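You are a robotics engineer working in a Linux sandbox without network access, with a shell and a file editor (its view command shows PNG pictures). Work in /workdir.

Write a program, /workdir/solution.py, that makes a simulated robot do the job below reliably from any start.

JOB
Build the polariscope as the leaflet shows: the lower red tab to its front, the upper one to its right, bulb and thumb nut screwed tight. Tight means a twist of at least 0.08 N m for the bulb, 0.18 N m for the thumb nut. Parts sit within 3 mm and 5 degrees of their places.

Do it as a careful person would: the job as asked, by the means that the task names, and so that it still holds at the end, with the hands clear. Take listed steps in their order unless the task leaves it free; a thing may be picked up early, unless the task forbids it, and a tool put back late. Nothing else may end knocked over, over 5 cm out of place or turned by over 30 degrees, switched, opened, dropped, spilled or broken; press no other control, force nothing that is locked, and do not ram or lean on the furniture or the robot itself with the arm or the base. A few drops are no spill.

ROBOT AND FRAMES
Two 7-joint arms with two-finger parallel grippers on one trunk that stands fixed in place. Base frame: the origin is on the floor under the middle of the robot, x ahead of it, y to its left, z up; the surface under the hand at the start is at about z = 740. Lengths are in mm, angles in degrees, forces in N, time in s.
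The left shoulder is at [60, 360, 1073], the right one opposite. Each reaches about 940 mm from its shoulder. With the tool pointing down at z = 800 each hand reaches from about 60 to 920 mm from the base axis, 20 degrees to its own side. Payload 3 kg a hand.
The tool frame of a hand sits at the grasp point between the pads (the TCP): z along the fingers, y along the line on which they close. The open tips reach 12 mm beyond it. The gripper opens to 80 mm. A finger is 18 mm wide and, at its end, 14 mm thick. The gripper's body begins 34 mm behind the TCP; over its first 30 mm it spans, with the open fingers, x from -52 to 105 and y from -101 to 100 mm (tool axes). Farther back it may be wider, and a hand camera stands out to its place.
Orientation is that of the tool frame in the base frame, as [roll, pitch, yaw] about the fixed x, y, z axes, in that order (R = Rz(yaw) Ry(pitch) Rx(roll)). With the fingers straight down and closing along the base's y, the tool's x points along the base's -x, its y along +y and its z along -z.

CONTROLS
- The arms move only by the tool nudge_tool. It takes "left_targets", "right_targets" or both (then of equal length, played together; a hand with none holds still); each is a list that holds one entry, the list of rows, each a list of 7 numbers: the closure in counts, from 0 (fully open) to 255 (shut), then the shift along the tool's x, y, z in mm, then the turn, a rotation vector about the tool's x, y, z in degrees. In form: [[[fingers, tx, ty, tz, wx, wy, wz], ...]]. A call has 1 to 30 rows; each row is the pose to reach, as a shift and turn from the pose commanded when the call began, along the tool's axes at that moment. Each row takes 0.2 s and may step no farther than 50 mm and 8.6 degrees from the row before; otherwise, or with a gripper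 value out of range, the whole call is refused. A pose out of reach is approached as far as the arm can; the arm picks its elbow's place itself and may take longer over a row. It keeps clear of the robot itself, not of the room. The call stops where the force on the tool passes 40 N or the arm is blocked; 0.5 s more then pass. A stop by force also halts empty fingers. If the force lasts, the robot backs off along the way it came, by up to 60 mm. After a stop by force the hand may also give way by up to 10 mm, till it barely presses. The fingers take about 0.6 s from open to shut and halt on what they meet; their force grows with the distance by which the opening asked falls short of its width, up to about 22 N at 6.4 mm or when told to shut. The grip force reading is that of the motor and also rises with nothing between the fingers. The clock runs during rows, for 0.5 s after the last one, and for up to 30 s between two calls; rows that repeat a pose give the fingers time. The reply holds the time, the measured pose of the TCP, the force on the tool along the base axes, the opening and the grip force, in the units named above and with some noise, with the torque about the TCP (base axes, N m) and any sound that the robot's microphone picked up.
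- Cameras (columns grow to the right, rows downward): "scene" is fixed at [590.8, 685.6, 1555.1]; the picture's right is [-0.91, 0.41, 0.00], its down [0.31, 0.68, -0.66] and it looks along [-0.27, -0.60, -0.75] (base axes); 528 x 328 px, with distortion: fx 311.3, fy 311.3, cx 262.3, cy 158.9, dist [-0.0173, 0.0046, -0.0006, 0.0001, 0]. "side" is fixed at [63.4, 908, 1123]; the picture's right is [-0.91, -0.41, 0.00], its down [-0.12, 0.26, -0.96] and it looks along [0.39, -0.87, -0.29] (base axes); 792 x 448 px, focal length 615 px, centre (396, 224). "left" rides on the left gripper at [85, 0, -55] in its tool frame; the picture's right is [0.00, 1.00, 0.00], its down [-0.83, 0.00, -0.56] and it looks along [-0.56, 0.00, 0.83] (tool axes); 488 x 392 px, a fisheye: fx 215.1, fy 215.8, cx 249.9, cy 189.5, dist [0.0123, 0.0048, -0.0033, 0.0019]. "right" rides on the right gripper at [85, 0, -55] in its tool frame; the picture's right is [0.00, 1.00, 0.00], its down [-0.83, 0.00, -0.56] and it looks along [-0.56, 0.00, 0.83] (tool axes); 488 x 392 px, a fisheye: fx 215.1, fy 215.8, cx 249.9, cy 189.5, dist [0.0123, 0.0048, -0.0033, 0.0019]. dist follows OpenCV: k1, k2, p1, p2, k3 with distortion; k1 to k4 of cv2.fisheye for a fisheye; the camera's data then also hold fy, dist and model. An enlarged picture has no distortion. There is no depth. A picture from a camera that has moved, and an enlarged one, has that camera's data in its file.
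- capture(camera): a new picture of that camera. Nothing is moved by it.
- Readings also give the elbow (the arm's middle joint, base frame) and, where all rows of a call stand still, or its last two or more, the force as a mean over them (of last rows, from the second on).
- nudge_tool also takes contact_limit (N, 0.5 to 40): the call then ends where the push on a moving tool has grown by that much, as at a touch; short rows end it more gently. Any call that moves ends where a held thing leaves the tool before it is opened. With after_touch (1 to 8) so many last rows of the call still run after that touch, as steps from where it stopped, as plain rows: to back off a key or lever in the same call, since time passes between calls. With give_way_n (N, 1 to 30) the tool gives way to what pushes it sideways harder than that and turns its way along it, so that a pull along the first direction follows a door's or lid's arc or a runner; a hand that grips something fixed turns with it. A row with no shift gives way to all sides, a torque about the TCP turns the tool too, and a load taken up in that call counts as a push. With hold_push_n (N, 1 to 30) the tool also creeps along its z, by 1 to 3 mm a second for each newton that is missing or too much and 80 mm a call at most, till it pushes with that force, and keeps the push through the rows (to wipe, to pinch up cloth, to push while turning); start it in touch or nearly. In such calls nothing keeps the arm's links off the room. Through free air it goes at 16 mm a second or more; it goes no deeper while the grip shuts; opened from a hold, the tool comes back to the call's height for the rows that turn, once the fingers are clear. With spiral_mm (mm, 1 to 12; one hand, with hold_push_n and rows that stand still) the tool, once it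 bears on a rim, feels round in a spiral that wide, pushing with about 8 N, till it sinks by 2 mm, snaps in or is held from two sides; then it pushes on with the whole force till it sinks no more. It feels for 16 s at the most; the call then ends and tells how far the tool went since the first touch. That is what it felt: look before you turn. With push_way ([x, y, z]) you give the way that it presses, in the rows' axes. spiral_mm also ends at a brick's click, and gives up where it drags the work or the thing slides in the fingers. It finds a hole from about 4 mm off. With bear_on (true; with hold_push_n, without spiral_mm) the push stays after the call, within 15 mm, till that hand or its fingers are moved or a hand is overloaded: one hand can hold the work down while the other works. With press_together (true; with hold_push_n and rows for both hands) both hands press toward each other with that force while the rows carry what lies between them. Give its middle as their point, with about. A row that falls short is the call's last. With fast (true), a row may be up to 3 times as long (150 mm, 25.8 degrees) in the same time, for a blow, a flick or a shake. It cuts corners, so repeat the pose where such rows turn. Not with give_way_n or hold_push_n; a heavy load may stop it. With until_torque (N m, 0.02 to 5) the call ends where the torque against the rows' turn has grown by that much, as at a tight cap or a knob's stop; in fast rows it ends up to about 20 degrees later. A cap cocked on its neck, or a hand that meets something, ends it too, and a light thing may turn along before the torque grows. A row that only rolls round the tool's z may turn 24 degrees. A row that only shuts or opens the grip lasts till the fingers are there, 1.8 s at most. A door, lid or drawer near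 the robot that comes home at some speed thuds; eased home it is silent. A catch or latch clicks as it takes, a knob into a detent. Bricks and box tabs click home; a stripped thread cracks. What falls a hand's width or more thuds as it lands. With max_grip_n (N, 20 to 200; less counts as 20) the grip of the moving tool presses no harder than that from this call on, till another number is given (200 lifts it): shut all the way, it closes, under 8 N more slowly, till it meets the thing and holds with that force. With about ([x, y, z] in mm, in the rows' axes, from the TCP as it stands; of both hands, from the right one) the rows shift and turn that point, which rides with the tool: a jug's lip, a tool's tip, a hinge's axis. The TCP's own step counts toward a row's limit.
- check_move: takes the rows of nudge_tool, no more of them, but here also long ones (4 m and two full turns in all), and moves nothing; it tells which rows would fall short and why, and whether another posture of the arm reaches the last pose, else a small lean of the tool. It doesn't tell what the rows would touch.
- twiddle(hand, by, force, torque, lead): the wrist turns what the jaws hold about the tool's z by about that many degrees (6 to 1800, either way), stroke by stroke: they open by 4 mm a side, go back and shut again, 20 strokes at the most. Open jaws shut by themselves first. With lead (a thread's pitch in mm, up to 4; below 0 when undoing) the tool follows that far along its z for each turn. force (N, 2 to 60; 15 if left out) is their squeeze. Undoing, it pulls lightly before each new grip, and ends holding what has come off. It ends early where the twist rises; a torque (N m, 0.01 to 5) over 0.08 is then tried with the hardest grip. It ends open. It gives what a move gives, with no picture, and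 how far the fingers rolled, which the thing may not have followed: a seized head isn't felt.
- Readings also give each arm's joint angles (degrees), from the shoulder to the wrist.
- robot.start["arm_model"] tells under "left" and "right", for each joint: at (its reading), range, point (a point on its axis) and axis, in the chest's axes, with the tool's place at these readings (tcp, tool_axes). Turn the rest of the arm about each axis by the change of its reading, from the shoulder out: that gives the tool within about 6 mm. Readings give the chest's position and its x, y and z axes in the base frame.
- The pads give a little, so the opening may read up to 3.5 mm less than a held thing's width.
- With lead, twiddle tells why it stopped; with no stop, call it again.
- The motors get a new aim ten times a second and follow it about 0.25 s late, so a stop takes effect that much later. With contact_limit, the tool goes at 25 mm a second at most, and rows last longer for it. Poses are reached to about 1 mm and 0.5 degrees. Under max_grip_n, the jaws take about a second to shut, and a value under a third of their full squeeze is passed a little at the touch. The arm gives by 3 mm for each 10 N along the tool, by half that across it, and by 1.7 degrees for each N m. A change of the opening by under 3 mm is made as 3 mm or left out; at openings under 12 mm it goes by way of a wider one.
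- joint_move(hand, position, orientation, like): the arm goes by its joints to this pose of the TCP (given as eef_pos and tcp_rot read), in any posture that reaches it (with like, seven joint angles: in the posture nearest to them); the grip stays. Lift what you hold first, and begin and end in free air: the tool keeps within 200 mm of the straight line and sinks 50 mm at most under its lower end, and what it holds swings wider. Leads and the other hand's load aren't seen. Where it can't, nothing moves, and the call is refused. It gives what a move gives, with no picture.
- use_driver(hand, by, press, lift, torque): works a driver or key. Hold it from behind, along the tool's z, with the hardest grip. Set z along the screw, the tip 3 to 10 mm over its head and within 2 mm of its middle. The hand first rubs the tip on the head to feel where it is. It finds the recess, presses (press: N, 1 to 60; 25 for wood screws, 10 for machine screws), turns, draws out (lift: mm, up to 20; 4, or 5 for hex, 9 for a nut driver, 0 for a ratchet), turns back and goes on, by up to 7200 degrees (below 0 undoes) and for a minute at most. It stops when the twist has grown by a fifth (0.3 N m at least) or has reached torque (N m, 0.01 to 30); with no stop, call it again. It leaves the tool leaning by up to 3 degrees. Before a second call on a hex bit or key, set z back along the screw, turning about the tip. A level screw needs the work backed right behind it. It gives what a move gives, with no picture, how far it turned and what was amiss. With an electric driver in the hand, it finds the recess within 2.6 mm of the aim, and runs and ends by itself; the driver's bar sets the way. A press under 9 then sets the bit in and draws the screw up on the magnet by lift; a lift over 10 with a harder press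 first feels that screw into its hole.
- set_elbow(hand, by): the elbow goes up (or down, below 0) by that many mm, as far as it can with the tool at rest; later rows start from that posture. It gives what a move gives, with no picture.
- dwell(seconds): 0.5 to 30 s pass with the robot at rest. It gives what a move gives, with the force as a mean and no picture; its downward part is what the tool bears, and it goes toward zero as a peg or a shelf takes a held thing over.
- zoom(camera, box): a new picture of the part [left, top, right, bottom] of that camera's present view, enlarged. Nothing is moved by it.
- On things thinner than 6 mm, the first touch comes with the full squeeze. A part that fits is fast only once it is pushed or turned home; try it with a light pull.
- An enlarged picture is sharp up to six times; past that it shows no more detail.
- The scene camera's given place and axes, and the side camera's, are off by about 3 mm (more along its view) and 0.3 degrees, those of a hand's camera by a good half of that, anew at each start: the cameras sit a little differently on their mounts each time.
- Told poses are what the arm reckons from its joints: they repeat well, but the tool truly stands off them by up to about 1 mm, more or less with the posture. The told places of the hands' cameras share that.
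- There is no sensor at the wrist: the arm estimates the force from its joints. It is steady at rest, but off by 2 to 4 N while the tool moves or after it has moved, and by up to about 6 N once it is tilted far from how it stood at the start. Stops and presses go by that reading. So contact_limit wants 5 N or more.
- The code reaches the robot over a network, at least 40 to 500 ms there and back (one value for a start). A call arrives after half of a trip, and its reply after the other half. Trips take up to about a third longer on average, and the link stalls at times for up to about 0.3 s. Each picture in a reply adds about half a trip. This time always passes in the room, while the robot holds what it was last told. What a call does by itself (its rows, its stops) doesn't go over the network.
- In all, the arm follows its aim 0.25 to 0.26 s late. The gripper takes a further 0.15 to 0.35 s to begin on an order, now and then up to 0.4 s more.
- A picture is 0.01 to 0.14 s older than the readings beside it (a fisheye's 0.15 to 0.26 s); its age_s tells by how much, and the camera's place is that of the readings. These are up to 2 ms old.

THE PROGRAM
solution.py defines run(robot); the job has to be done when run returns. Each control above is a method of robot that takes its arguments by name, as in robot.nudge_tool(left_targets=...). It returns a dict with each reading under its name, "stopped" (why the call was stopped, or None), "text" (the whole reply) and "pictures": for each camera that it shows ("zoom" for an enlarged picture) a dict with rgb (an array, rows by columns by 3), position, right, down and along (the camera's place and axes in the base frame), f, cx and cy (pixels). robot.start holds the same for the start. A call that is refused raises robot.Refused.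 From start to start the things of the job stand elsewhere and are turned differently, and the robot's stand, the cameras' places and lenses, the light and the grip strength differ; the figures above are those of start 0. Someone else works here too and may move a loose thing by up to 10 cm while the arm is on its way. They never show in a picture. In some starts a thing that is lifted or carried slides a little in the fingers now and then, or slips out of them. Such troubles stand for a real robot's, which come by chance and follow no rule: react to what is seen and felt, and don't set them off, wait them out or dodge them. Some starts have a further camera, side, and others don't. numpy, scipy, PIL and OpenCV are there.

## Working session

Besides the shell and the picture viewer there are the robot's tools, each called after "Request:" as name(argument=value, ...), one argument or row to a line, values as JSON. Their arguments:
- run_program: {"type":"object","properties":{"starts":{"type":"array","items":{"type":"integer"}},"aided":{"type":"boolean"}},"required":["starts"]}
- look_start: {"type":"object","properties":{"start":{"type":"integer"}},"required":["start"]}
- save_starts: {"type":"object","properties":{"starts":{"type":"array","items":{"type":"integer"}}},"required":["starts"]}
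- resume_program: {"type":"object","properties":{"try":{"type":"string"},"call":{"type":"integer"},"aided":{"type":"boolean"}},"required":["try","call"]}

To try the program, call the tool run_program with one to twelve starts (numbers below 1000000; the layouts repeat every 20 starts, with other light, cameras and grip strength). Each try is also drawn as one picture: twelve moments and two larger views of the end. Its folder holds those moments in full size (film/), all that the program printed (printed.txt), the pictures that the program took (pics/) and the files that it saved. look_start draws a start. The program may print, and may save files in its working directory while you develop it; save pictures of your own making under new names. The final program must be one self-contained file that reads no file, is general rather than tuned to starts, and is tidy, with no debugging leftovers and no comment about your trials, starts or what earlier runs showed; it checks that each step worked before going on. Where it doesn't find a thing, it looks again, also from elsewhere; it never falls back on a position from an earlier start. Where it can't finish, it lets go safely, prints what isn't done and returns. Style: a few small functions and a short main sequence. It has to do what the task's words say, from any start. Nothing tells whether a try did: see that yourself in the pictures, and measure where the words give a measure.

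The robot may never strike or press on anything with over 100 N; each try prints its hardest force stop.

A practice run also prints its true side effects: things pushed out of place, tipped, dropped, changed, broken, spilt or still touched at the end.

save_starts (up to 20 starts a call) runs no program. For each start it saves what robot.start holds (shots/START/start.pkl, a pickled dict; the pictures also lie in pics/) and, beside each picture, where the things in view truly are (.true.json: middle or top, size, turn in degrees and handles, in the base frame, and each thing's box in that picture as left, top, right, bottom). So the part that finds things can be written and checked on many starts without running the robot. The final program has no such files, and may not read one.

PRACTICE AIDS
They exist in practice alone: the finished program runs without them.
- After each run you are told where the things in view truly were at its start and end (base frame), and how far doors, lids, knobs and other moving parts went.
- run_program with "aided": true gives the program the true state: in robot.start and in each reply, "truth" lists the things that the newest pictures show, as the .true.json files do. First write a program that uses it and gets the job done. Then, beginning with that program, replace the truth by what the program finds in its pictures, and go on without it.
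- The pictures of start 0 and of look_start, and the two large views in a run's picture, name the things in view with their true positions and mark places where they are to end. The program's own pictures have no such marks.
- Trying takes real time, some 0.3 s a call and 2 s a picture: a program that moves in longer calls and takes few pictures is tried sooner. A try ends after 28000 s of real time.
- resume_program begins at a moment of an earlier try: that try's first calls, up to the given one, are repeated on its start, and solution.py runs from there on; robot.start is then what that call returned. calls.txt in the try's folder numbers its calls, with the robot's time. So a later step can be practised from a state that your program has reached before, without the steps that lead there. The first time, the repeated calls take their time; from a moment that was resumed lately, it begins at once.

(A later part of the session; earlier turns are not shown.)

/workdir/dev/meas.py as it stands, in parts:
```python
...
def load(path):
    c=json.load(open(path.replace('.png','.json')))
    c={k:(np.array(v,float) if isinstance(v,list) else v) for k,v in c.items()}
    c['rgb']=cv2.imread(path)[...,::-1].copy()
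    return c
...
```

View /workdir/runs/083_start266/film.png

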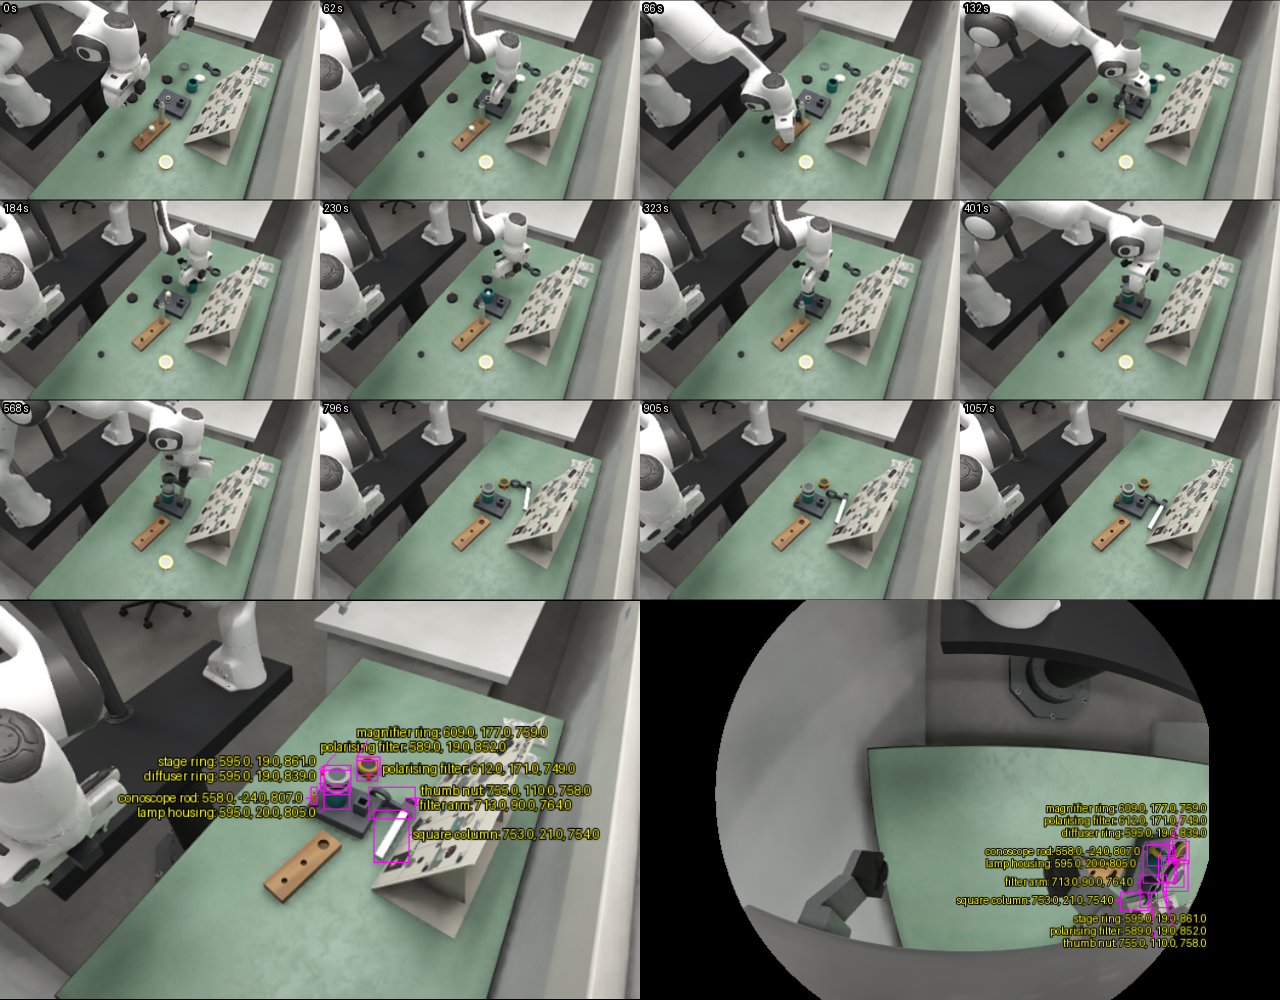

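```bash
cd /workdir; cat dev/show.py | head -40; python3 dev/show.py t 083_start266 | tail -70 | cut -c1-200
```

```text
from plan import *
FLAT_RING_SHAPE=STAGE
def last(k=None):
    ds=sorted(glob.glob('runs/*'),key=lambda d:(int(d[5:8]),int(d.split('start')[1])))
    return ds[-1] if k is None else [d for d in ds if d.endswith('_start'+k) or d[5:]==k][-1]
def mkview(e):
    bl=[(globals()[s] if isinstance(s,str) else fingers(s),p) for s,p in e['blockers']]
    return View(dict(rgb=cv2.imdecode(e['jpg'],1),f=e['f'],cx=e['c'][0],cy=e['c'][1]),e['camera'],bl)
def terr(e):
    best=None
    for t in e['truth'] or []:
        k,p=true_pose(t)
        if k and SH.get(k) is globals().get(e['shape']):
            d=e['after'][:3,3]-p[:3,3]
            if best is None or np.linalg.norm(d)<np.linalg.norm(best): best=d
    return best
def trace(d,lo=0,hi=1e9,calls=False):
    L=log(d); k=-1
    for e in L:
        k+=e['kind']=='fit'
        if not lo<=e['n']<=hi: continue
        if e['kind']=='enter' and e['name'] in('topple','turn_over','press_home','put_away','install','set_right','set_aside','pass_over','screw'): print('#%d t%.0f'%(e['n'],e['t']),e['name'],*e['what'])
        if e['kind']=='trouble' and e['name']=='install': print('  TROUBLE',e['text'])
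        if e['kind']=='fit' and e['support']>=max(x['support'] for x in L if x['kind']=='fit' and x['n']==e['n']):
            ch=between(e['before'],e['after']); te=terr(e)
            print('  f%d #%d %s s%.2f d%s r%s'%(k,e['n'],e['shape'],e['support'],(e['after']-e['before'])[:3,3].round(1),turn_of(ch).round(1)),'' if te is None else 'err%s'%te.round(1))
        if e['kind']=='call':
            r=e['reply']; a=e['args']; side='left' if 'left_targets' in a else 'right'
            opts={x:v for x,v in a.items() if 'targets' not in x and x!='push_way'}
            if e['name']=='nudge_tool' and (calls or r['stopped'] and 'contact_limit' not in a or 'spiral_mm' in a):
                print('   #%d'%e['n'],side[0],len(a[side+'_targets'][0]),opts or '',r[side+'_eef_pos'],'F',r[side+'_wrist_force'],'Tz',r[side+'_ft_torque'][2],'o',r[side+'_opening'],(r['stopped'] or '')[:70])
def sheet(d,idx,cols=5,size=330):
    F=[e for e in log(d) if e['kind']=='fit']; ims=[]
    for k in idx:
        if k>=len(F): break
        e=F[k]; v=mkview(e); sh=globals().get(e['shape']) or Pads(40)
        im=cv2.resize(overlay(v,[(sh,e['after'])],1.0),(size,size),interpolation=cv2.INTER_AREA); cv2.putText(im,'%d %s %.2f'%(k,e['shape'],e['support']),(3,16),0,.5,(255,255,0),1); ims.append(im)
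    grid(ims,min(cols,len(ims)),'pics/sheet.png')
if __name__=='__main__':
    a=sys.argv[1:]; d=last(a[1] if len(a)>1 and a[1]!='-' else None); n=[int(x) for x in a[2:]]
#135 t323 install rod
  f54 #140 ROD s0.89 d[ 0.3  0.1 -0.2] r[-0. -0. -0.] 
  f55 #146 BASE s0.81 d[ 0.1 -0.7 -0.2] r[-0. -0.  0.] 
  f57 #147 ROD s0.78 d[ 0.9  0.7 -0.6] r[0.4 0.5 0.1] 
  f63 #154 ROD s0.93 d[-1.1 -0.5  0.1] r[ 0.4 -0.5  0. ] 
#154 t366 install column
  f64 #158 COLUMN s0.89 d[-0.1  0.5  0.3] r[-0.1 -0.1  0.3] 
  f65 #164 BASE s0.69 d[-0.7  1.   0. ] r[-0.1  0.2 -0.2] 
  f67 #165 COLUMN s0.85 d[-0.3  0.2 -0.9] r[-0.1 -0.1 -0.2] 
  f73 #172 COLUMN s0.77 d[-0.5  0.3  0.3] r[-0.3 -0.2  0.3] 
#172 t404 install filter arm
  f74 #177 ARM s0.80 d[ 0.6  0.2 -1.3] r[-0.   0.1 -0.2] 
  f75 #185 COLUMN s0.80 d[ 0.1  0.2 -0.2] r[-0.  -0.1 -0.1] 
  f80 #186 ARM s0.67 d[-0.2 -0.1  6.5] r[-0.2 -0.2  0.2] 
  f83 #193 ARM s0.77 d[-1.6 -0.3 -0.5] r[-0.3 -0.9  0.3] 
#193 t454 install thumb nut
  f84 #198 NUT s0.65 d[1.4 0.3 0.3] r[ 0.  0. -0.] 
  f85 #205 ARM s0.73 d[ 0.3 -0.1 -0.5] r[ 0.1 -0.1 -0.2] 
  f87 #206 NUT s0.82 d[ 0.3  0.2 -0.8] r[ 0.2  0.9 -0.1] 
#211 t495 screw thumb nut
   #233 r 24 {'until_torque': 0.21} [663.4, 19.7, 956.2] F [1.6, 1.7, 0.2] Tz -0.27 o 24.4 stopped in row 2 (right hand): the torque grew by the amount asked; th
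   #237 r 24 {'until_torque': 0.21} [664.4, 19.6, 956.3] F [-0.2, 1.7, 0.4] Tz -0.11 o 24.4 stopped in row 3 (right hand): the torque grew by the amount asked; th
  f93 #240 NUT s0.66 d[ 0.5 -0.   0.6] r[-0.2 -1.1  0. ] 
#240 t587 install upper filter
  f94 #245 FILTER s0.71 d[ 0.3  0.1 -1. ] r[0.  0.  2.4] 
  f95 #252 ARM s0.73 d[ 1.2  0.5 -1. ] r[ 0.  -0.2  0.9] 
  f101 #253 FILTER s0.75 d[-0.3 -0.1 11.7] r[-0.2  0.  -0.1] 
  f103 #261 FILTER s0.81 d[-0.9  0.1 -0.4] r[ 0.3  0.  -1.9] 
#261 t633 install magnifier
  f104 #266 MAGNIFIER s0.94 d[ 1.7  1.2 -0.5] r[0. 0. 0.] 
  f105 #273 FILTER s0.81 d[ 0.4 -0.5 -1.1] r[ 0.1  0.  -0.3] 
  f108 #274 MAGNIFIER s0.92 d[-0.2 -0.1 -0.3] r[0.2 0.1 0. ] 
  f119 #278 MAGNIFIER s0.95 d[-1.1 -0.9 -7.9] r[-0.1 -0.1  0. ] 
  f120 #282 MAGNIFIER s0.29 d[-0.6  0.8  0.2] r[ 0.3  0.7 -0. ] 
  TROUBLE the magnifier is not where it was
#295 t708 install magnifier
  f128 #299 MAGNIFIER s0.76 d[-0.   0.   0.1] r[-0. -0. -0.] 
  f129 #305 FILTER s0.12 d[2.7 0.1 0.2] r[ 0.  -0.   0.4] 
  TROUBLE the upper filter is not where it was
#305 t737 put_away left
#322 t779 install magnifier
#322 t779 install upper filter
#322 t779 topple upper filter
  TROUBLE it stood on its edge
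  TROUBLE it stood on its edge
#340 t834 install magnifier
#340 t834 install upper filter
#340 t834 topple upper filter
  TROUBLE it stood on its edge
  TROUBLE it stood on its edge
#357 t888 install magnifier
#357 t888 install upper filter
#357 t888 topple upper filter
  TROUBLE it stood on its edge
  TROUBLE it stood on its edge
#374 t945 install magnifier
#374 t945 install upper filter
#374 t945 topple upper filter
  TROUBLE it stood on its edge
  TROUBLE it stood on its edge
#393 t1002 install magnifier
#393 t1002 install upper filter
#393 t1002 topple upper filter
  TROUBLE it stood on its edge
  TROUBLE it stood on its edge
#405 t1040 install magnifier
#405 t1040 install upper filter
#405 t1040 topple upper filter
  TROUBLE it stood on its edge
  TROUBLE it stood on its edge
```

```bash
cd /workdir; python3 dev/show.py c 083_start266 252 283 | cut -c1-230; python3 dev/show.py s 083_start266 101 103 105 108 119 120; ls runs/083_start266/film
```

```text
runs/083_start266
  f95 #252 ARM s0.73 d[ 1.2  0.5 -1. ] r[ 0.  -0.2  0.9] 
  f101 #253 FILTER s0.75 d[-0.3 -0.1 11.7] r[-0.2  0.  -0.1] 
   #254 l 7  [593.9, 19.2, 965.3] F [-0.6, -1.1, -0.9] Tz -0.05 o 57.0 
   #255 l 5 {'contact_limit': 8.0} [595.1, 19.5, 950.6] F [-0.6, -1.0, 0.0] Tz -0.04 o 57.0 
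   #256 l 7 {'contact_limit': 8.0} [595.1, 18.9, 941.7] F [-0.8, -0.7, 2.9] Tz -0.15 o 57.0 
   #257 l 2  [595.0, 19.0, 941.7] F [0.2, -0.8, -0.7] Tz -0.14 o 57.0 
   #258 l 3  [595.0, 20.7, 941.7] F [0.8, -0.9, -1.0] Tz -0.15 o 57.0 
   #259 l 2  [595.0, 20.6, 941.7] F [0.9, -0.9, -0.8] Tz -0.15 o 71.8 
   #260 l 8  [616.3, 41.8, 996.2] F [0.0, -1.4, 0.2] Tz -0.12 o 71.8 
  f103 #261 FILTER s0.81 d[-0.9  0.1 -0.4] r[ 0.3  0.  -1.9] 
#261 t633 install magnifier
   #262 l 11  [507.4, 245.3, 1018.9] F [0.7, -1.2, 0.5] Tz -0.09 o 71.8 
   #263 l 11  [400.3, 450.0, 1039.8] F [2.2, -1.1, 1.3] Tz -0.07 o 71.8 
   #264 r 11  [580.7, -348.2, 924.8] F [2.2, -0.8, 0.3] Tz -0.24 o 72.5 
   #265 r 11  [761.5, -245.8, 809.9] F [-2.5, 0.8, 0.5] Tz -0.12 o 72.5 
  f104 #266 MAGNIFIER s0.94 d[ 1.7  1.2 -0.5] r[0. 0. 0.] 
   #267 r 6  [734.8, -252.6, 789.7] F [0.0, 0.8, 0.6] Tz -0.14 o 72.5 
   #268 r 13 {'contact_limit': 8.0} [734.6, -252.5, 754.8] F [0.7, -1.0, 2.5] Tz -0.25 o 72.5 
   #269 r 2  [734.6, -252.5, 754.8] F [1.0, -1.2, 2.3] Tz -0.22 o 57.0 
   #270 r 5  [734.2, -252.4, 779.6] F [0.4, -0.8, -0.9] Tz -0.15 o 57.0 
   #271 r 11  [682.0, -123.5, 952.6] F [-0.7, 0.8, -2.0] Tz -0.28 o 57.0 
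   #272 r 10  [619.9, 36.4, 999.0] F [-0.3, 2.5, -1.7] Tz -0.06 o 57.0 
  f105 #273 FILTER s0.81 d[ 0.4 -0.5 -1.1] r[ 0.1  0.  -0.3] 
  f108 #274 MAGNIFIER s0.92 d[-0.2 -0.1 -0.3] r[0.2 0.1 0. ] 
   #275 r 7  [594.3, 20.3, 977.5] F [-0.2, -0.1, -0.3] Tz -0.1 o 57.0 
   #276 r 5 {'contact_limit': 8.0} [594.2, 20.3, 962.7] F [0.0, -0.1, 0.0] Tz -0.08 o 57.0 
   #277 r 7 {'contact_limit': 8.0} [595.0, 21.3, 955.7] F [0.2, 0.6, 0.5] Tz -0.04 o 57.0 stopped in row 7 (right hand): the force on the tool changed by as muc
  f119 #278 MAGNIFIER s0.95 d[-1.1 -0.9 -7.9] r[-0.1 -0.1  0. ] 
   #279 r 3  [596.4, 21.3, 956.3] F [-2.2, 1.0, 1.1] Tz -0.05 o 57.0 
   #280 r 2  [597.3, 21.6, 956.3] F [-0.9, 0.7, -0.6] Tz -0.08 o 72.2 
   #281 r 7  [620.1, 35.1, 995.7] F [0.0, -2.6, 0.5] Tz -0.24 o 72.2 
  f120 #282 MAGNIFIER s0.29 d[-0.6  0.8  0.2] r[ 0.3  0.7 -0. ] 
  TROUBLE the magnifier is not where it was
   #283 r 12  [510.5, -207.1, 1017.8] F [0.3, -1.5, 0.0] Tz -0.11 o 72.2 
00_0s.png
01_62s.png
02_86s.png
03_132s.png
04_184s.png
05_230s.png
06_323s.png
07_401s.png
08_568s.png
09_796s.png
10_905s.png
11_1057s.png
```

View /workdir/pics/sheet.png

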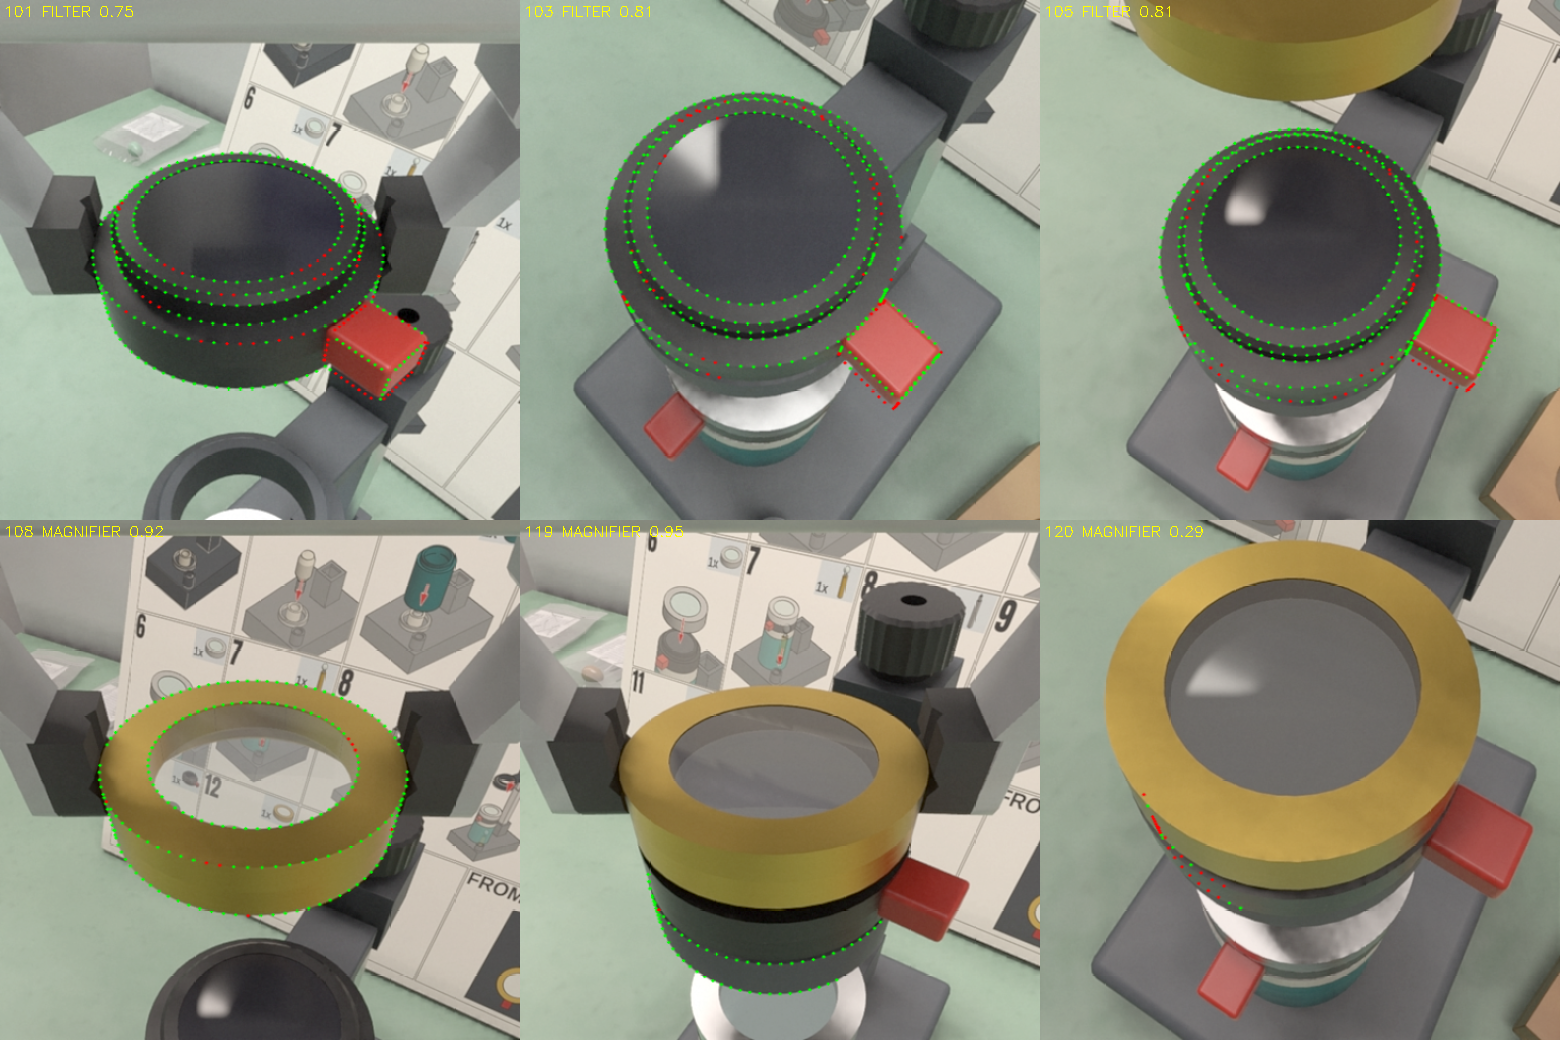

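```bash
cd /workdir; python3 - <<'E'
import pickle
L=pickle.load(open('runs/083_start266/log.pkl','rb'))
for e in L:
    if e['kind']=='call' and 274<=e['n']<=283:
        r=e['reply']; print(e['n'],e['name'],round(r.get('time',0),1),r.get('right_tcp_rot'),r.get('right_ft_torque'),r.get('right_grip_force'),r.get('stopped'),[ (k,v) for k,v in r.items() if 'sound' in k or 'heard' in k], r.get('text','')[-200:] if 'text' in r else '')
print(r.keys())
E
sed -n '275,285p' runs/083_start266/calls.txt | cut -c1-260
```

```text
274 zoom 0 None None None None [] 2.13 times; it has an f, cx and cy of its own
275 nudge_tool 666.8 [-179.7, 0.0, -150.0] [-0.01, 0.06, -0.1] 41.8 None [] right_elbow: [236.0, -258.0, 1327.9]
right joints allow a turn about the tool's z of: [120.0, -240.0]
chest position: [0.1, 0.1, 1073.1]
chest axes: [[1.0, 0.0, 0.0], [0.0, 1.0, 0.0], [0.0, 0.0, 1.0]]
276 nudge_tool 668.6 [-179.7, -0.1, -150.0] [-0.04, 0.07, -0.08] 42.1 None [] right_elbow: [240.1, -256.0, 1323.9]
right joints allow a turn about the tool's z of: [120.0, -240.0]
chest position: [0.1, 0.1, 1073.1]
chest axes: [[1.0, 0.0, 0.0], [0.0, 1.0, 0.0], [0.0, 0.0, 1.0]]
277 nudge_tool 671.0 [-179.7, 0.5, -150.0] [0.01, 0.04, -0.04] 41.8 stopped in row 7 (right hand): the force on the tool changed by as much as was asked; the commanded pose now lies on the row's line, as far along as the tool got [] .0], [0.0, 1.0, 0.0], [0.0, 0.0, 1.0]]
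stopped in row 7 (right hand): the force on the tool changed by as much as was asked; the commanded pose now lies on the row's line, as far along as the tool got
278 zoom 0 None None None None [] 2.14 times; it has an f, cx and cy of its own
279 nudge_tool 673.9 [-179.8, 0.3, -150.0] [-0.07, 0.03, -0.05] 43.0 None [] bow: [242.9, -255.2, 1321.9]
right joints allow a turn about the tool's z of: [120.0, -240.0]
chest position: [-0.0, 0.1, 1073.1]
chest axes: [[1.0, 0.0, 0.0001], [0.0, 1.0, 0.0], [-0.0001, 0.0, 1.0]]
280 nudge_tool 675.3 [-179.8, 0.3, -150.0] [-0.07, -0.1, -0.08] 0.1 None [] right_elbow: [244.1, -254.0, 1321.0]
right joints allow a turn about the tool's z of: [120.0, -240.0]
chest position: [0.1, 0.1, 1073.1]
chest axes: [[1.0, 0.0, 0.0], [0.0, 1.0, 0.0], [0.0, 0.0, 1.0]]
281 nudge_tool 677.7 [-179.8, 0.3, -150.0] [0.2, 0.03, -0.24] 0.1 None [] right_elbow: [251.1, -249.0, 1312.9]
right joints allow a turn about the tool's z of: [120.0, -240.0]
chest position: [0.1, 0.1, 1073.1]
chest axes: [[1.0, 0.0, 0.0], [0.0, 1.0, 0.0], [0.0, 0.0, 1.0]]
282 zoom 0 None None None None [] 3.05 times; it has an f, cx and cy of its own
283 nudge_tool 681.4 [-179.8, -9.9, -165.0] [0.15, 0.02, -0.11] 0.1 None [] right_elbow: [121.2, -338.0, 1393.0]
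right joints allow a turn about the tool's z of: [110.0, -210.0]
chest position: [0.1, 0.1, 1073.1]
chest axes: [[1.0, 0.0, 0.0], [0.0, 1.0, 0.0], [0.0, 0.0, 1.0]]
dict_keys(['stopped', 'text', 'time', 'left_eef_pos', 'left_tcp_rot', 'left_wrist_force', 'left_mean force', 'left_ft_torque', 'left_opening', 'left_grip_force', 'left_joint angles', 'left_elbow', 'right_eef_pos', 'right_tcp_rot', 'right_wrist_force', 'right_mean force', 'right_ft_torque', 'right_opening', 'right_grip_force', 'right_joint angles', 'right_elbow', "right joints allow a turn about the tool's z of", 'chest position', 'chest axes'])
275 666.8 s nudge_tool
276 668.6 s nudge_tool
277 671.0 s nudge_tool
278 671.2 s zoom
279 673.9 s nudge_tool
280 675.3 s nudge_tool
281 677.7 s nudge_tool
282 677.9 s zoom
283 681.4 s nudge_tool
284 684.6 s nudge_tool
285 687.9 s nudge_tool
```

```bash
cd /workdir; python3 dev/show.py c 083_start266 283 308 | cut -c1-200; python3 dev/show.py s 083_start266 121 122 128 129; grep -n "def fit\b" -B32 -A48 src/c_vision.py
```

```text
runs/083_start266
   #283 r 12  [510.5, -207.1, 1017.8] F [0.3, -1.5, 0.0] Tz -0.11 o 72.2 
   #284 r 12  [399.5, -450.1, 1039.8] F [1.1, 1.1, 1.0] Tz -0.05 o 72.2 
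   #285 l 11  [476.4, 229.4, 1050.7] F [2.4, -2.0, -0.4] Tz -0.23 o 79.9 
   #286 l 10  [539.5, 39.9, 1059.8] F [0.2, -0.7, 0.6] Tz -0.14 o 79.9 
   #288 l 12  [539.1, 280.3, 1060.0] F [0.8, -1.8, -0.9] Tz -0.12 o 79.9 
   #290 l 12  [399.5, 449.3, 1040.8] F [2.2, -1.4, 0.0] Tz -0.08 o 79.9 
   #291 r 11  [475.1, -228.9, 1049.8] F [0.5, -0.4, 1.0] Tz -0.18 o 79.9 
   #292 r 10  [539.0, -39.9, 1059.0] F [-2.3, -1.0, 1.3] Tz -0.22 o 79.9 
   #294 r 12  [539.7, -279.7, 1060.4] F [0.5, 1.6, -0.1] Tz -0.25 o 79.9 
#295 t708 install magnifier
   #296 r 12  [400.3, -450.3, 1040.2] F [1.8, -1.7, 2.7] Tz -0.13 o 79.9 
   #297 l 11  [497.1, 234.2, 1012.7] F [1.3, -0.2, 0.5] Tz -0.04 o 72.9 
   #298 l 11  [594.2, 20.6, 985.7] F [-0.3, -1.0, 0.3] Tz -0.18 o 72.9 
  f128 #299 MAGNIFIER s0.76 d[-0.   0.   0.1] r[-0. -0. -0.] 
   #300 l 6  [592.0, 20.8, 965.9] F [0.2, -1.3, 0.5] Tz 0.07 o 72.9 
   #301 l 13 {'contact_limit': 8.0} [593.4, 20.9, 931.1] F [-0.5, -0.2, 0.6] Tz -0.06 o 72.9 
   #302 l 2  [593.2, 20.8, 931.2] F [-0.7, -0.4, 0.6] Tz -0.05 o 57.7 
   #303 l 5  [593.2, 20.3, 955.2] F [-0.2, -1.4, -3.4] Tz -0.04 o 57.7 
   #304 l 9  [619.5, 5.4, 999.5] F [0.1, -1.3, -2.5] Tz -0.01 o 57.7 
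  f129 #305 FILTER s0.12 d[2.7 0.1 0.2] r[ 0.  -0.   0.4] 
  TROUBLE the upper filter is not where it was
#305 t737 put_away left
   #306 l 11  [620.0, 158.3, 1015.5] F [0.0, -1.9, -4.8] Tz 0.02 o 57.7 
   #307 l 10  [620.5, 179.9, 790.8] F [0.1, -1.7, 0.1] Tz -0.03 o 57.4 
   #308 l 10 {'contact_limit': 8.0} [619.8, 179.7, 765.9] F [-0.6, -0.2, 1.4] Tz 0.1 o 57.4 stopped in row 9 (left hand): the force on the tool changed by as much
92-        merit[np.linalg.norm(probes - probes[best], axis=-1).mean(1) < 3] = -np.inf
93-    return chosen
94-
95-
96-def refine(views, shape, pose, pivot, spread, change):
97-    """Least squares on the edges. Gives the change to the pose and the share of edges found."""
98-    support, stiffness = 0.0, 2 / spread ** 2
99-    for reach in (5, 4, 3, 2, 2):
100-        poses = displaced(pivot, change + np.vstack([np.zeros(6), 0.01 * np.eye(6)])) @ pose
101-        if reach in (5, 3):
102-            edges = [view.visible_edges(shape, poses[0]) for view in views]
103-        rows = []
104-        for view, (points, normals) in zip(views, edges):
105-            if len(points):
106-                pixels = view.project(placed(poses, points))
107-                slopes = 100 * ((pixels[1:] - pixels[0]) * normals).sum(-1).T
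108-                rows.append(np.c_[slopes, np.transpose(view.nearest_edges(pixels[0], normals, reach))])
109-        if sum(map(len, rows)) < 20:
110-            return change, 0.0
111-        rows = np.vstack(rows)
112-        slopes, gaps, strength = rows[:, :6], rows[:, 6], rows[:, 7]
113-        step = np.zeros(6)
114-        for _ in range(4):
115-            miss = gaps - slopes @ step
116-            weight = (strength > 2.5) * np.minimum(strength, 15) / 15 / (1 + (miss / (0.25 * reach)) ** 2)
117-            step = np.linalg.solve(slopes.T @ (slopes * weight[:, None]) + np.diag(stiffness),
118-                                   slopes.T @ (weight * gaps) - stiffness * change)
119-        change = change + step
120-        support = np.mean(np.clip((strength - 1.5) / 3, 0, 1) * np.exp(-0.5 * ((gaps - slopes @ step) / 0.8) ** 2))
121-    return change, support
122-
123-
124:def fit(views, shape, pose, spread, pivot=None):
125-    """The pose near `pose` at which the shape's edges match the pictures, and how well they do.
126-    `spread` is the doubt in shift and turn along the axes of `pivot`."""
127-    pivot = frame(pose[:3, 3]) if pivot is None else pivot
128-    spread = np.maximum(spread, 0.01)
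129-    tries = [refine(views, shape, pose, pivot, spread, change)
130-             for change in likely_changes(views, shape, pose, pivot, spread)]
131-    change, support = max(tries, key=lambda t: t[1] - 0.002 * np.sum((t[0] / spread) ** 2))
132-    return displaced(pivot, change[None])[0] @ pose, support
133-
134-
135-def fit_freely(views, shape, pose):
136-    """The same for a shape that may lean any way."""
137-    for scale in (1, 0.6, 0.3):
138-        pose, support = fit(views, shape, pose, np.full(6, 4 * scale), frame(apply(pose, shape.skin.mean(0))))
139-    return pose, support
140-
141-
142-COLOURS = {  # least and most brightness, redness and blueness, as log ratios to the table's
143-    'table': ((-0.8, -0.08, -0.06), (0.35, 0.10, 0.07)), 'dark': ((-3.0, 0.05, 0.05), (-0.05, 0.26, 0.25)),
144-    'pale': ((-0.2, 0.10, 0.02), (1.0, 0.27, 0.22)), 'glass': ((-0.6, -0.02, 0.045), (0.3, 0.13, 0.20)),
145-    'red': ((-2.0, 0.45, -0.15), (0.5, 3.0, 0.25)), 'teal': ((-1.5, -2.0, 0.03), (0.4, -0.08, 0.30)),
146-    'wood': ((-0.9, 0.24, -0.30), (0.3, 0.60, 0.0)), 'yellow': ((-1.0, 0.12, -3.0), (1.0, 0.55, -0.2)),
147-    'grey': ((-3.0, 0.07, 0.03), (1.0, 0.27, 0.25)), 'white': ((-0.15, 0.13, 0.02), (1.0, 0.27, 0.16))}
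148-
149-
150-def colour_maps(rgb):
151-    """For each colour, where the picture has it. The green table serves as the white card."""
152-    image = cv2.GaussianBlur(rgb.astype(np.float32), (0, 0), 0.7) + 10
153-    red, green, blue = image.transpose(2, 0, 1)
154-    table = (green > 1.08 * red) & (green > 1.04 * blue) & (red > 0.65 * green)
155-    red, green, blue = np.log(image / np.median(image[table], 0)).transpose(2, 0, 1)
156-    tint = np.dstack([green, red - green, blue - green])
157-    maps = {name: cv2.GaussianBlur(cv2.inRange(tint, *limits).astype(np.float32) / 255, (0, 0), 1.0)
158-            for name, limits in COLOURS.items()}
159-    return {**maps, 'ground': np.minimum(maps['table'] + maps['wood'] + maps['dark'] / 2, 1)}
160-
161-
162-def likeness(view, shape, poses, ground):
163-    """For each pose, how well the shape's marks show their colours, with `ground` in place of the table's."""
164-    rating = view.shows(view.project(poses[:, :3, 3])).astype(float)
165-    for colour, points in shape.marks.items():
166-        live, image = rating > 0.15, view.colours[ground if colour == 'table' else colour]
167-        rating[live] *= view.pick(image, placed(poses[live], points)).mean(1)
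168-        rating[~live] = 0
169-    return rating ** (1 / len(shape.marks))
170-
171-
172-def stances(spots):
```

```bash
cd /workdir; python3 - <<'E'
import pickle,numpy as np
L=pickle.load(open('runs/083_start266/log.pkl','rb'))
k=-1
for e in L:
    k+=e['kind']=='fit'
    if e['kind']=='fit' and 274<=e['n']<=305: print(k,e['n'],e['shape'],e['spread'],e['before'][:3,3].round(1),e['after'][:3,3].round(1),e['after'][2,2].round(2),round(e['support'],2))
E
sed -n 1,94p src/c_vision.py; sed -n 172,230p src/c_vision.py
```

```text
106 274 MAGNIFIER (1, 0.3, 1, 0.3, 1, 0.3) [619.8  36.4 984. ] [619.6  36.3 983.7] 1.0 0.92
107 274 MAGNIFIER (3, 0.5, 4, 1, 6, 3) [619.8  36.4 984. ] [619.6  36.4 983.7] 1.0 0.92
108 274 MAGNIFIER (1, 0.5, 1, 6, 6, 3) [619.8  36.4 984. ] [619.6  36.4 983.7] 1.0 0.92
109 274 MAGNIFIER [1.  0.3 3.  0.3 1.  0.3] [619.8  36.4 990. ] [619.6  36.3 983.7] 1.0 0.92
110 274 MAGNIFIER [1.  0.3 3.  0.3 1.  0.3] [619.8  36.4 978. ] [619.7  36.4 983.7] 1.0 0.92
111 274 MAGNIFIER [1.  0.3 3.  0.3 1.  0.3] [619.8  36.4 972. ] [619.7  36.4 983.7] 1.0 0.92
112 274 MAGNIFIER [1.  0.3 3.  0.3 1.  0.3] [619.8  36.4 966. ] [619.7  36.3 970.5] 1.0 0.32
113 278 MAGNIFIER (1, 0.3, 1, 0.3, 1, 0.3) [595.   21.2 940.4] [594.6  20.9 940.5] 1.0 0.9
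114 278 MAGNIFIER (3, 0.5, 4, 1, 6, 3) [595.   21.2 940.4] [594.6  20.9 940.5] 1.0 0.9
115 278 MAGNIFIER (1, 0.5, 1, 6, 6, 3) [595.   21.2 940.4] [594.6  20.9 940.5] 1.0 0.9
116 278 MAGNIFIER [1.  0.3 3.  0.3 1.  0.3] [595.   21.2 946.4] [594.6  20.9 940.5] 1.0 0.9
117 278 MAGNIFIER [1.  0.3 3.  0.3 1.  0.3] [595.   21.2 934.4] [594.6  20.9 940.5] 1.0 0.9
118 278 MAGNIFIER [1.  0.3 3.  0.3 1.  0.3] [595.   21.2 928.4] [594.6  20.9 940.5] 1.0 0.89
119 278 MAGNIFIER [1.  0.3 3.  0.3 1.  0.3] [595.   21.2 922.4] [593.8  20.3 914.5] 1.0 0.95
120 282 MAGNIFIER (1.5, 1.5, 1.5, 2, 2, 0) [595.1  20.3 915.1] [594.5  21.1 915.3] 1.0 0.29
121 299 MAGNIFIER (3, 3, 0.7, 0.2, 0.2, 0) [595.1  20.3 915.1] [593.3  20.3 914.9] 1.0 0.52
122 299 MAGNIFIER (3, 3, 0.7, 0.2, 0.2, 0) [595.   20.3 927.1] [593.2  20.3 926.9] -1.0 0.52
123 299 MAGNIFIER [4 4 4 4 4 4] [595.1  20.3 915.1] [593.5  20.2 915.7] 1.0 0.76
124 299 MAGNIFIER [2.4 2.4 2.4 2.4 2.4 2.4] [593.5  20.2 915.7] [593.6  20.2 915.8] 1.0 0.76
125 299 MAGNIFIER [1.2 1.2 1.2 1.2 1.2 1.2] [593.6  20.2 915.8] [593.5  20.3 915.9] 1.0 0.76
126 299 MAGNIFIER [4 4 4 4 4 4] [595.   20.3 927.1] [592.8  20.6 927.7] -1.0 0.76
127 299 MAGNIFIER [2.4 2.4 2.4 2.4 2.4 2.4] [592.8  20.6 927.7] [592.7  20.6 927.8] -1.0 0.76
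128 299 MAGNIFIER [1.2 1.2 1.2 1.2 1.2 1.2] [592.7  20.6 927.8] [592.7  20.6 927.8] -1.0 0.76
129 305 FILTER (1.5, 1.5, 0.4, 0.2, 0.2, 1.5) [594.4  20.2 928. ] [597.   20.3 928.2] 1.0 0.12


# ---------------------------------------------------------------- seeing

def unblocked(eye, points, blockers):
    """Which of the points show from `eye` past these shapes, each given with its pose."""
    rays = points[:, None] + unit(eye - points)[:, None] * np.geomspace(0.6, 140, 56)[:, None]
    seen = np.ones(len(points), bool)
    for shape, pose in blockers:
        seen[seen] = ~shape.contains(apply(np.linalg.inv(pose), rays[seen])).any(1)
    return seen


class View:
    """A picture without distortion, the pose of its camera and what may block the sight."""

    def __init__(self, picture, camera, blockers=()):
        self.rgb, self.camera, self.blockers = picture['rgb'], camera, list(blockers)
        self.focal, self.centre = picture['f'], np.array([picture['cx'], picture['cy']])
        self.size = np.array(self.rgb.shape[1::-1])
        self.tones = cv2.GaussianBlur(16 * np.sqrt(self.rgb.astype(np.float32) + 8), (0, 0), 0.8)
        dx, dy = (cv2.Sobel(self.tones, -1, *order) / 8 for order in ((1, 0), (0, 1)))
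        xx, xy, yy = (dx * dx).sum(-1), (dx * dy).sum(-1), (dy * dy).sum(-1)
        self.grain = cv2.GaussianBlur(np.dstack([xx - yy, 2 * xy]) / (xx + yy + 16)[..., None], (0, 0), 1.2)

    def project(self, points):
        local = (points - self.camera[:3, 3]) @ self.camera[:3, :3]
        return self.centre + self.focal * local[..., :2] / np.maximum(local[..., 2:], 1)

    def shows(self, pixels, border=4):
        return ((pixels > border) & (pixels < self.size - 1 - border)).all(-1)

    def pick(self, image, points):
        """The values of an image of this view at these points; 0 outside the picture."""
        pixels = self.project(points)
        cells = np.clip(np.rint(pixels), 0, self.size - 1).astype(np.int32)
        values = image[cells[..., 1], cells[..., 0]]
        values[~self.shows(pixels, 0)] = 0
        return values

    def visible_edges(self, shape, pose):
        """Those edge points of the shape that show, and their normals in the picture."""
        edges = shape.edges(between(pose, self.camera)[:3, 3])
        points = apply(pose, edges[:, :3])
        pixels = self.project(points)
        normals = unit(self.project(apply(pose, edges[:, :3] + 0.1 * edges[:, 3:])) - pixels)[:, ::-1] * (1, -1)
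        seen = self.shows(pixels) & unblocked(self.camera[:3, 3], points, [(shape, pose)] + self.blockers)
        return edges[seen, :3], normals[seen]

    def nearest_edges(self, pixels, normals, reach):
        """How far along each normal the picture has an edge, and how strong that is."""
        steps = np.arange(-reach - 1, reach + 1.01, 0.5)
        across = pixels[:, None] + steps[:, None] * normals[:, None]
        sideways = (normals[:, ::-1] * (1, -1))[:, None]
        profile = np.mean([cv2.remap(self.tones, (across + k * sideways).astype(np.float32), None, cv2.INTER_LINEAR,
                                     borderMode=cv2.BORDER_REPLICATE) for k in (-2, -1, 0, 1, 2)], 0)
        slope = np.linalg.norm(profile[:, 2:] - profile[:, :-2], axis=-1)
        before, here, after = slope[:, :-2], slope[:, 1:-1], slope[:, 2:]
        merit = np.minimum(here, 20) * np.exp(-1.4 * (steps[2:-2] / reach) ** 2) * (here >= np.maximum(before, after))
        best = np.arange(len(pixels)), merit.argmax(1)
        shift = 0.25 * (before - after)[best] / np.minimum((before - 2 * here + after)[best], -1e-6)
        return steps[2:-2][best[1]] + np.clip(shift, -0.25, 0.25), here[best] * (merit[best] > 0)


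def displaced(pivot, changes):
    """Motions by each change (a shift and a turn) in the frame of `pivot`."""
    motions = np.tile(np.eye(4), (len(changes), 1, 1))
    motions[:, :3, :3] = Rotation.from_rotvec(np.radians(changes[:, 3:])).as_matrix()
    motions[:, :3, 3] = changes[:, :3]
    return pivot @ motions @ np.linalg.inv(pivot)


def placed(poses, points):
    return points @ poses[:, :3, :3].transpose(0, 2, 1) + poses[:, None, :3, 3]


def likely_changes(views, shape, pose, pivot, spread, count=3):
    """Of many random changes to the pose, a few distinct ones that lay its edges along the pictures'."""
    edges = [view.visible_edges(shape, pose) for view in views]
    draws = np.random.default_rng(0).normal(size=(2500, 6)) * np.linspace(0, 1.5, 2500)[:, None] ** 0.5
    poses = displaced(pivot, draws * spread) @ pose
    merit = np.zeros(len(draws))
    for view, (points, normals) in zip(views, edges):
        points, normals = points[::2], normals[::2]
        doubled = np.c_[normals[:, 0] ** 2 - normals[:, 1] ** 2, 2 * normals[:, 0] * normals[:, 1]]
        merit += (view.pick(view.grain, placed(poses, points)) * doubled).sum((1, 2))
    probes = views[0].project(placed(poses, shape.skin[::len(shape.skin) // 12 + 1]))
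    chosen = []
    for _ in range(count):
        best = merit.argmax()
        chosen.append(draws[best] * spread)
        merit[np.linalg.norm(probes - probes[best], axis=-1).mean(1) < 3] = -np.inf
    return chosen

def stances(spots):
    """Upright poses from rows of x, y, z and yaw."""
    return displaced(np.eye(4), np.c_[spots[:, :3], np.zeros((len(spots), 2)), spots[:, 3]])


def table_top(views):
    """The extent of the table top, and the points on it that something hides from one of the views, or rings round."""
    xs, ys = np.arange(180, 1000, 6.0), np.arange(-750, 750, 6.0)
    spots = lattice(xs, ys, [TABLE])
    bare = np.array([view.pick(view.colours['table'], spots + 5 * UP) > 0.6 for view in views])
    shown = np.array([view.shows(view.project(spots)) for view in views])
    covered = binary_closing((shown & ~bare).any(0).reshape(len(xs), len(ys)), iterations=4).ravel()
    patches = label(binary_opening(bare.any(0).reshape(len(xs), len(ys)), iterations=2))[0].ravel()
    extent = Delaunay(spots[patches == np.bincount(patches[patches > 0]).argmax(), :2][::7])
    return extent, spots[covered & (extent.find_simplex(spots[:, :2]) >= 0)]


def sightings(views, shape, spots, room=None):
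    """Where over these spots the shape may be: a few poses, each with a rating up to 2.
    It is sought on the table or, given a room, leaning or lying on the things in that."""
    def rate(rows):
        poses = room.resting(shape, rows) if room else stances(rows) @ shape.lie
        each = np.array([likeness(view, shape, poses, 'ground' if room else 'table') for view in views])
        second, best = np.sort(each, 0)[-2:]
        return best - (0.5 if room else 0.1) * (best - second), poses, each

    yaws = np.arange(0, shape.period or 1, 20.0)
    rows = np.c_[np.repeat(spots, len(yaws), 0), np.tile(yaws, len(spots))]
    around = lattice([-4, -2, 0, 2, 4], [-4, -2, 0, 2, 4], [0], np.arange(-12, 13, 3) if shape.period else [0])
    merit, found = rate(rows)[0], []
    for _ in range(5):
        best = rows[merit.argmax()]
        merit[np.linalg.norm(rows[:, :2] - best[:2], axis=1) < 15] = -1
        for _ in range(3):
            best = best + around[rate(best + around)[0].argmax()]
        (rating,), (pose,), each = rate(best[None])
        clearest, support = [views[i] for i in np.argsort(-each[:, 0])], 0.6
        if room:
            pose, support = fit_freely(clearest[:3], shape, raised(pose, -3))
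        elif shape is not LEAFLET:
            pose, support = fit(clearest[:1], shape, pose, (2, 2, 0, 0, 0, 4 * bool(shape.period)), frame(best[:3]))
        found.append((pose, rating + support))
    return found
```

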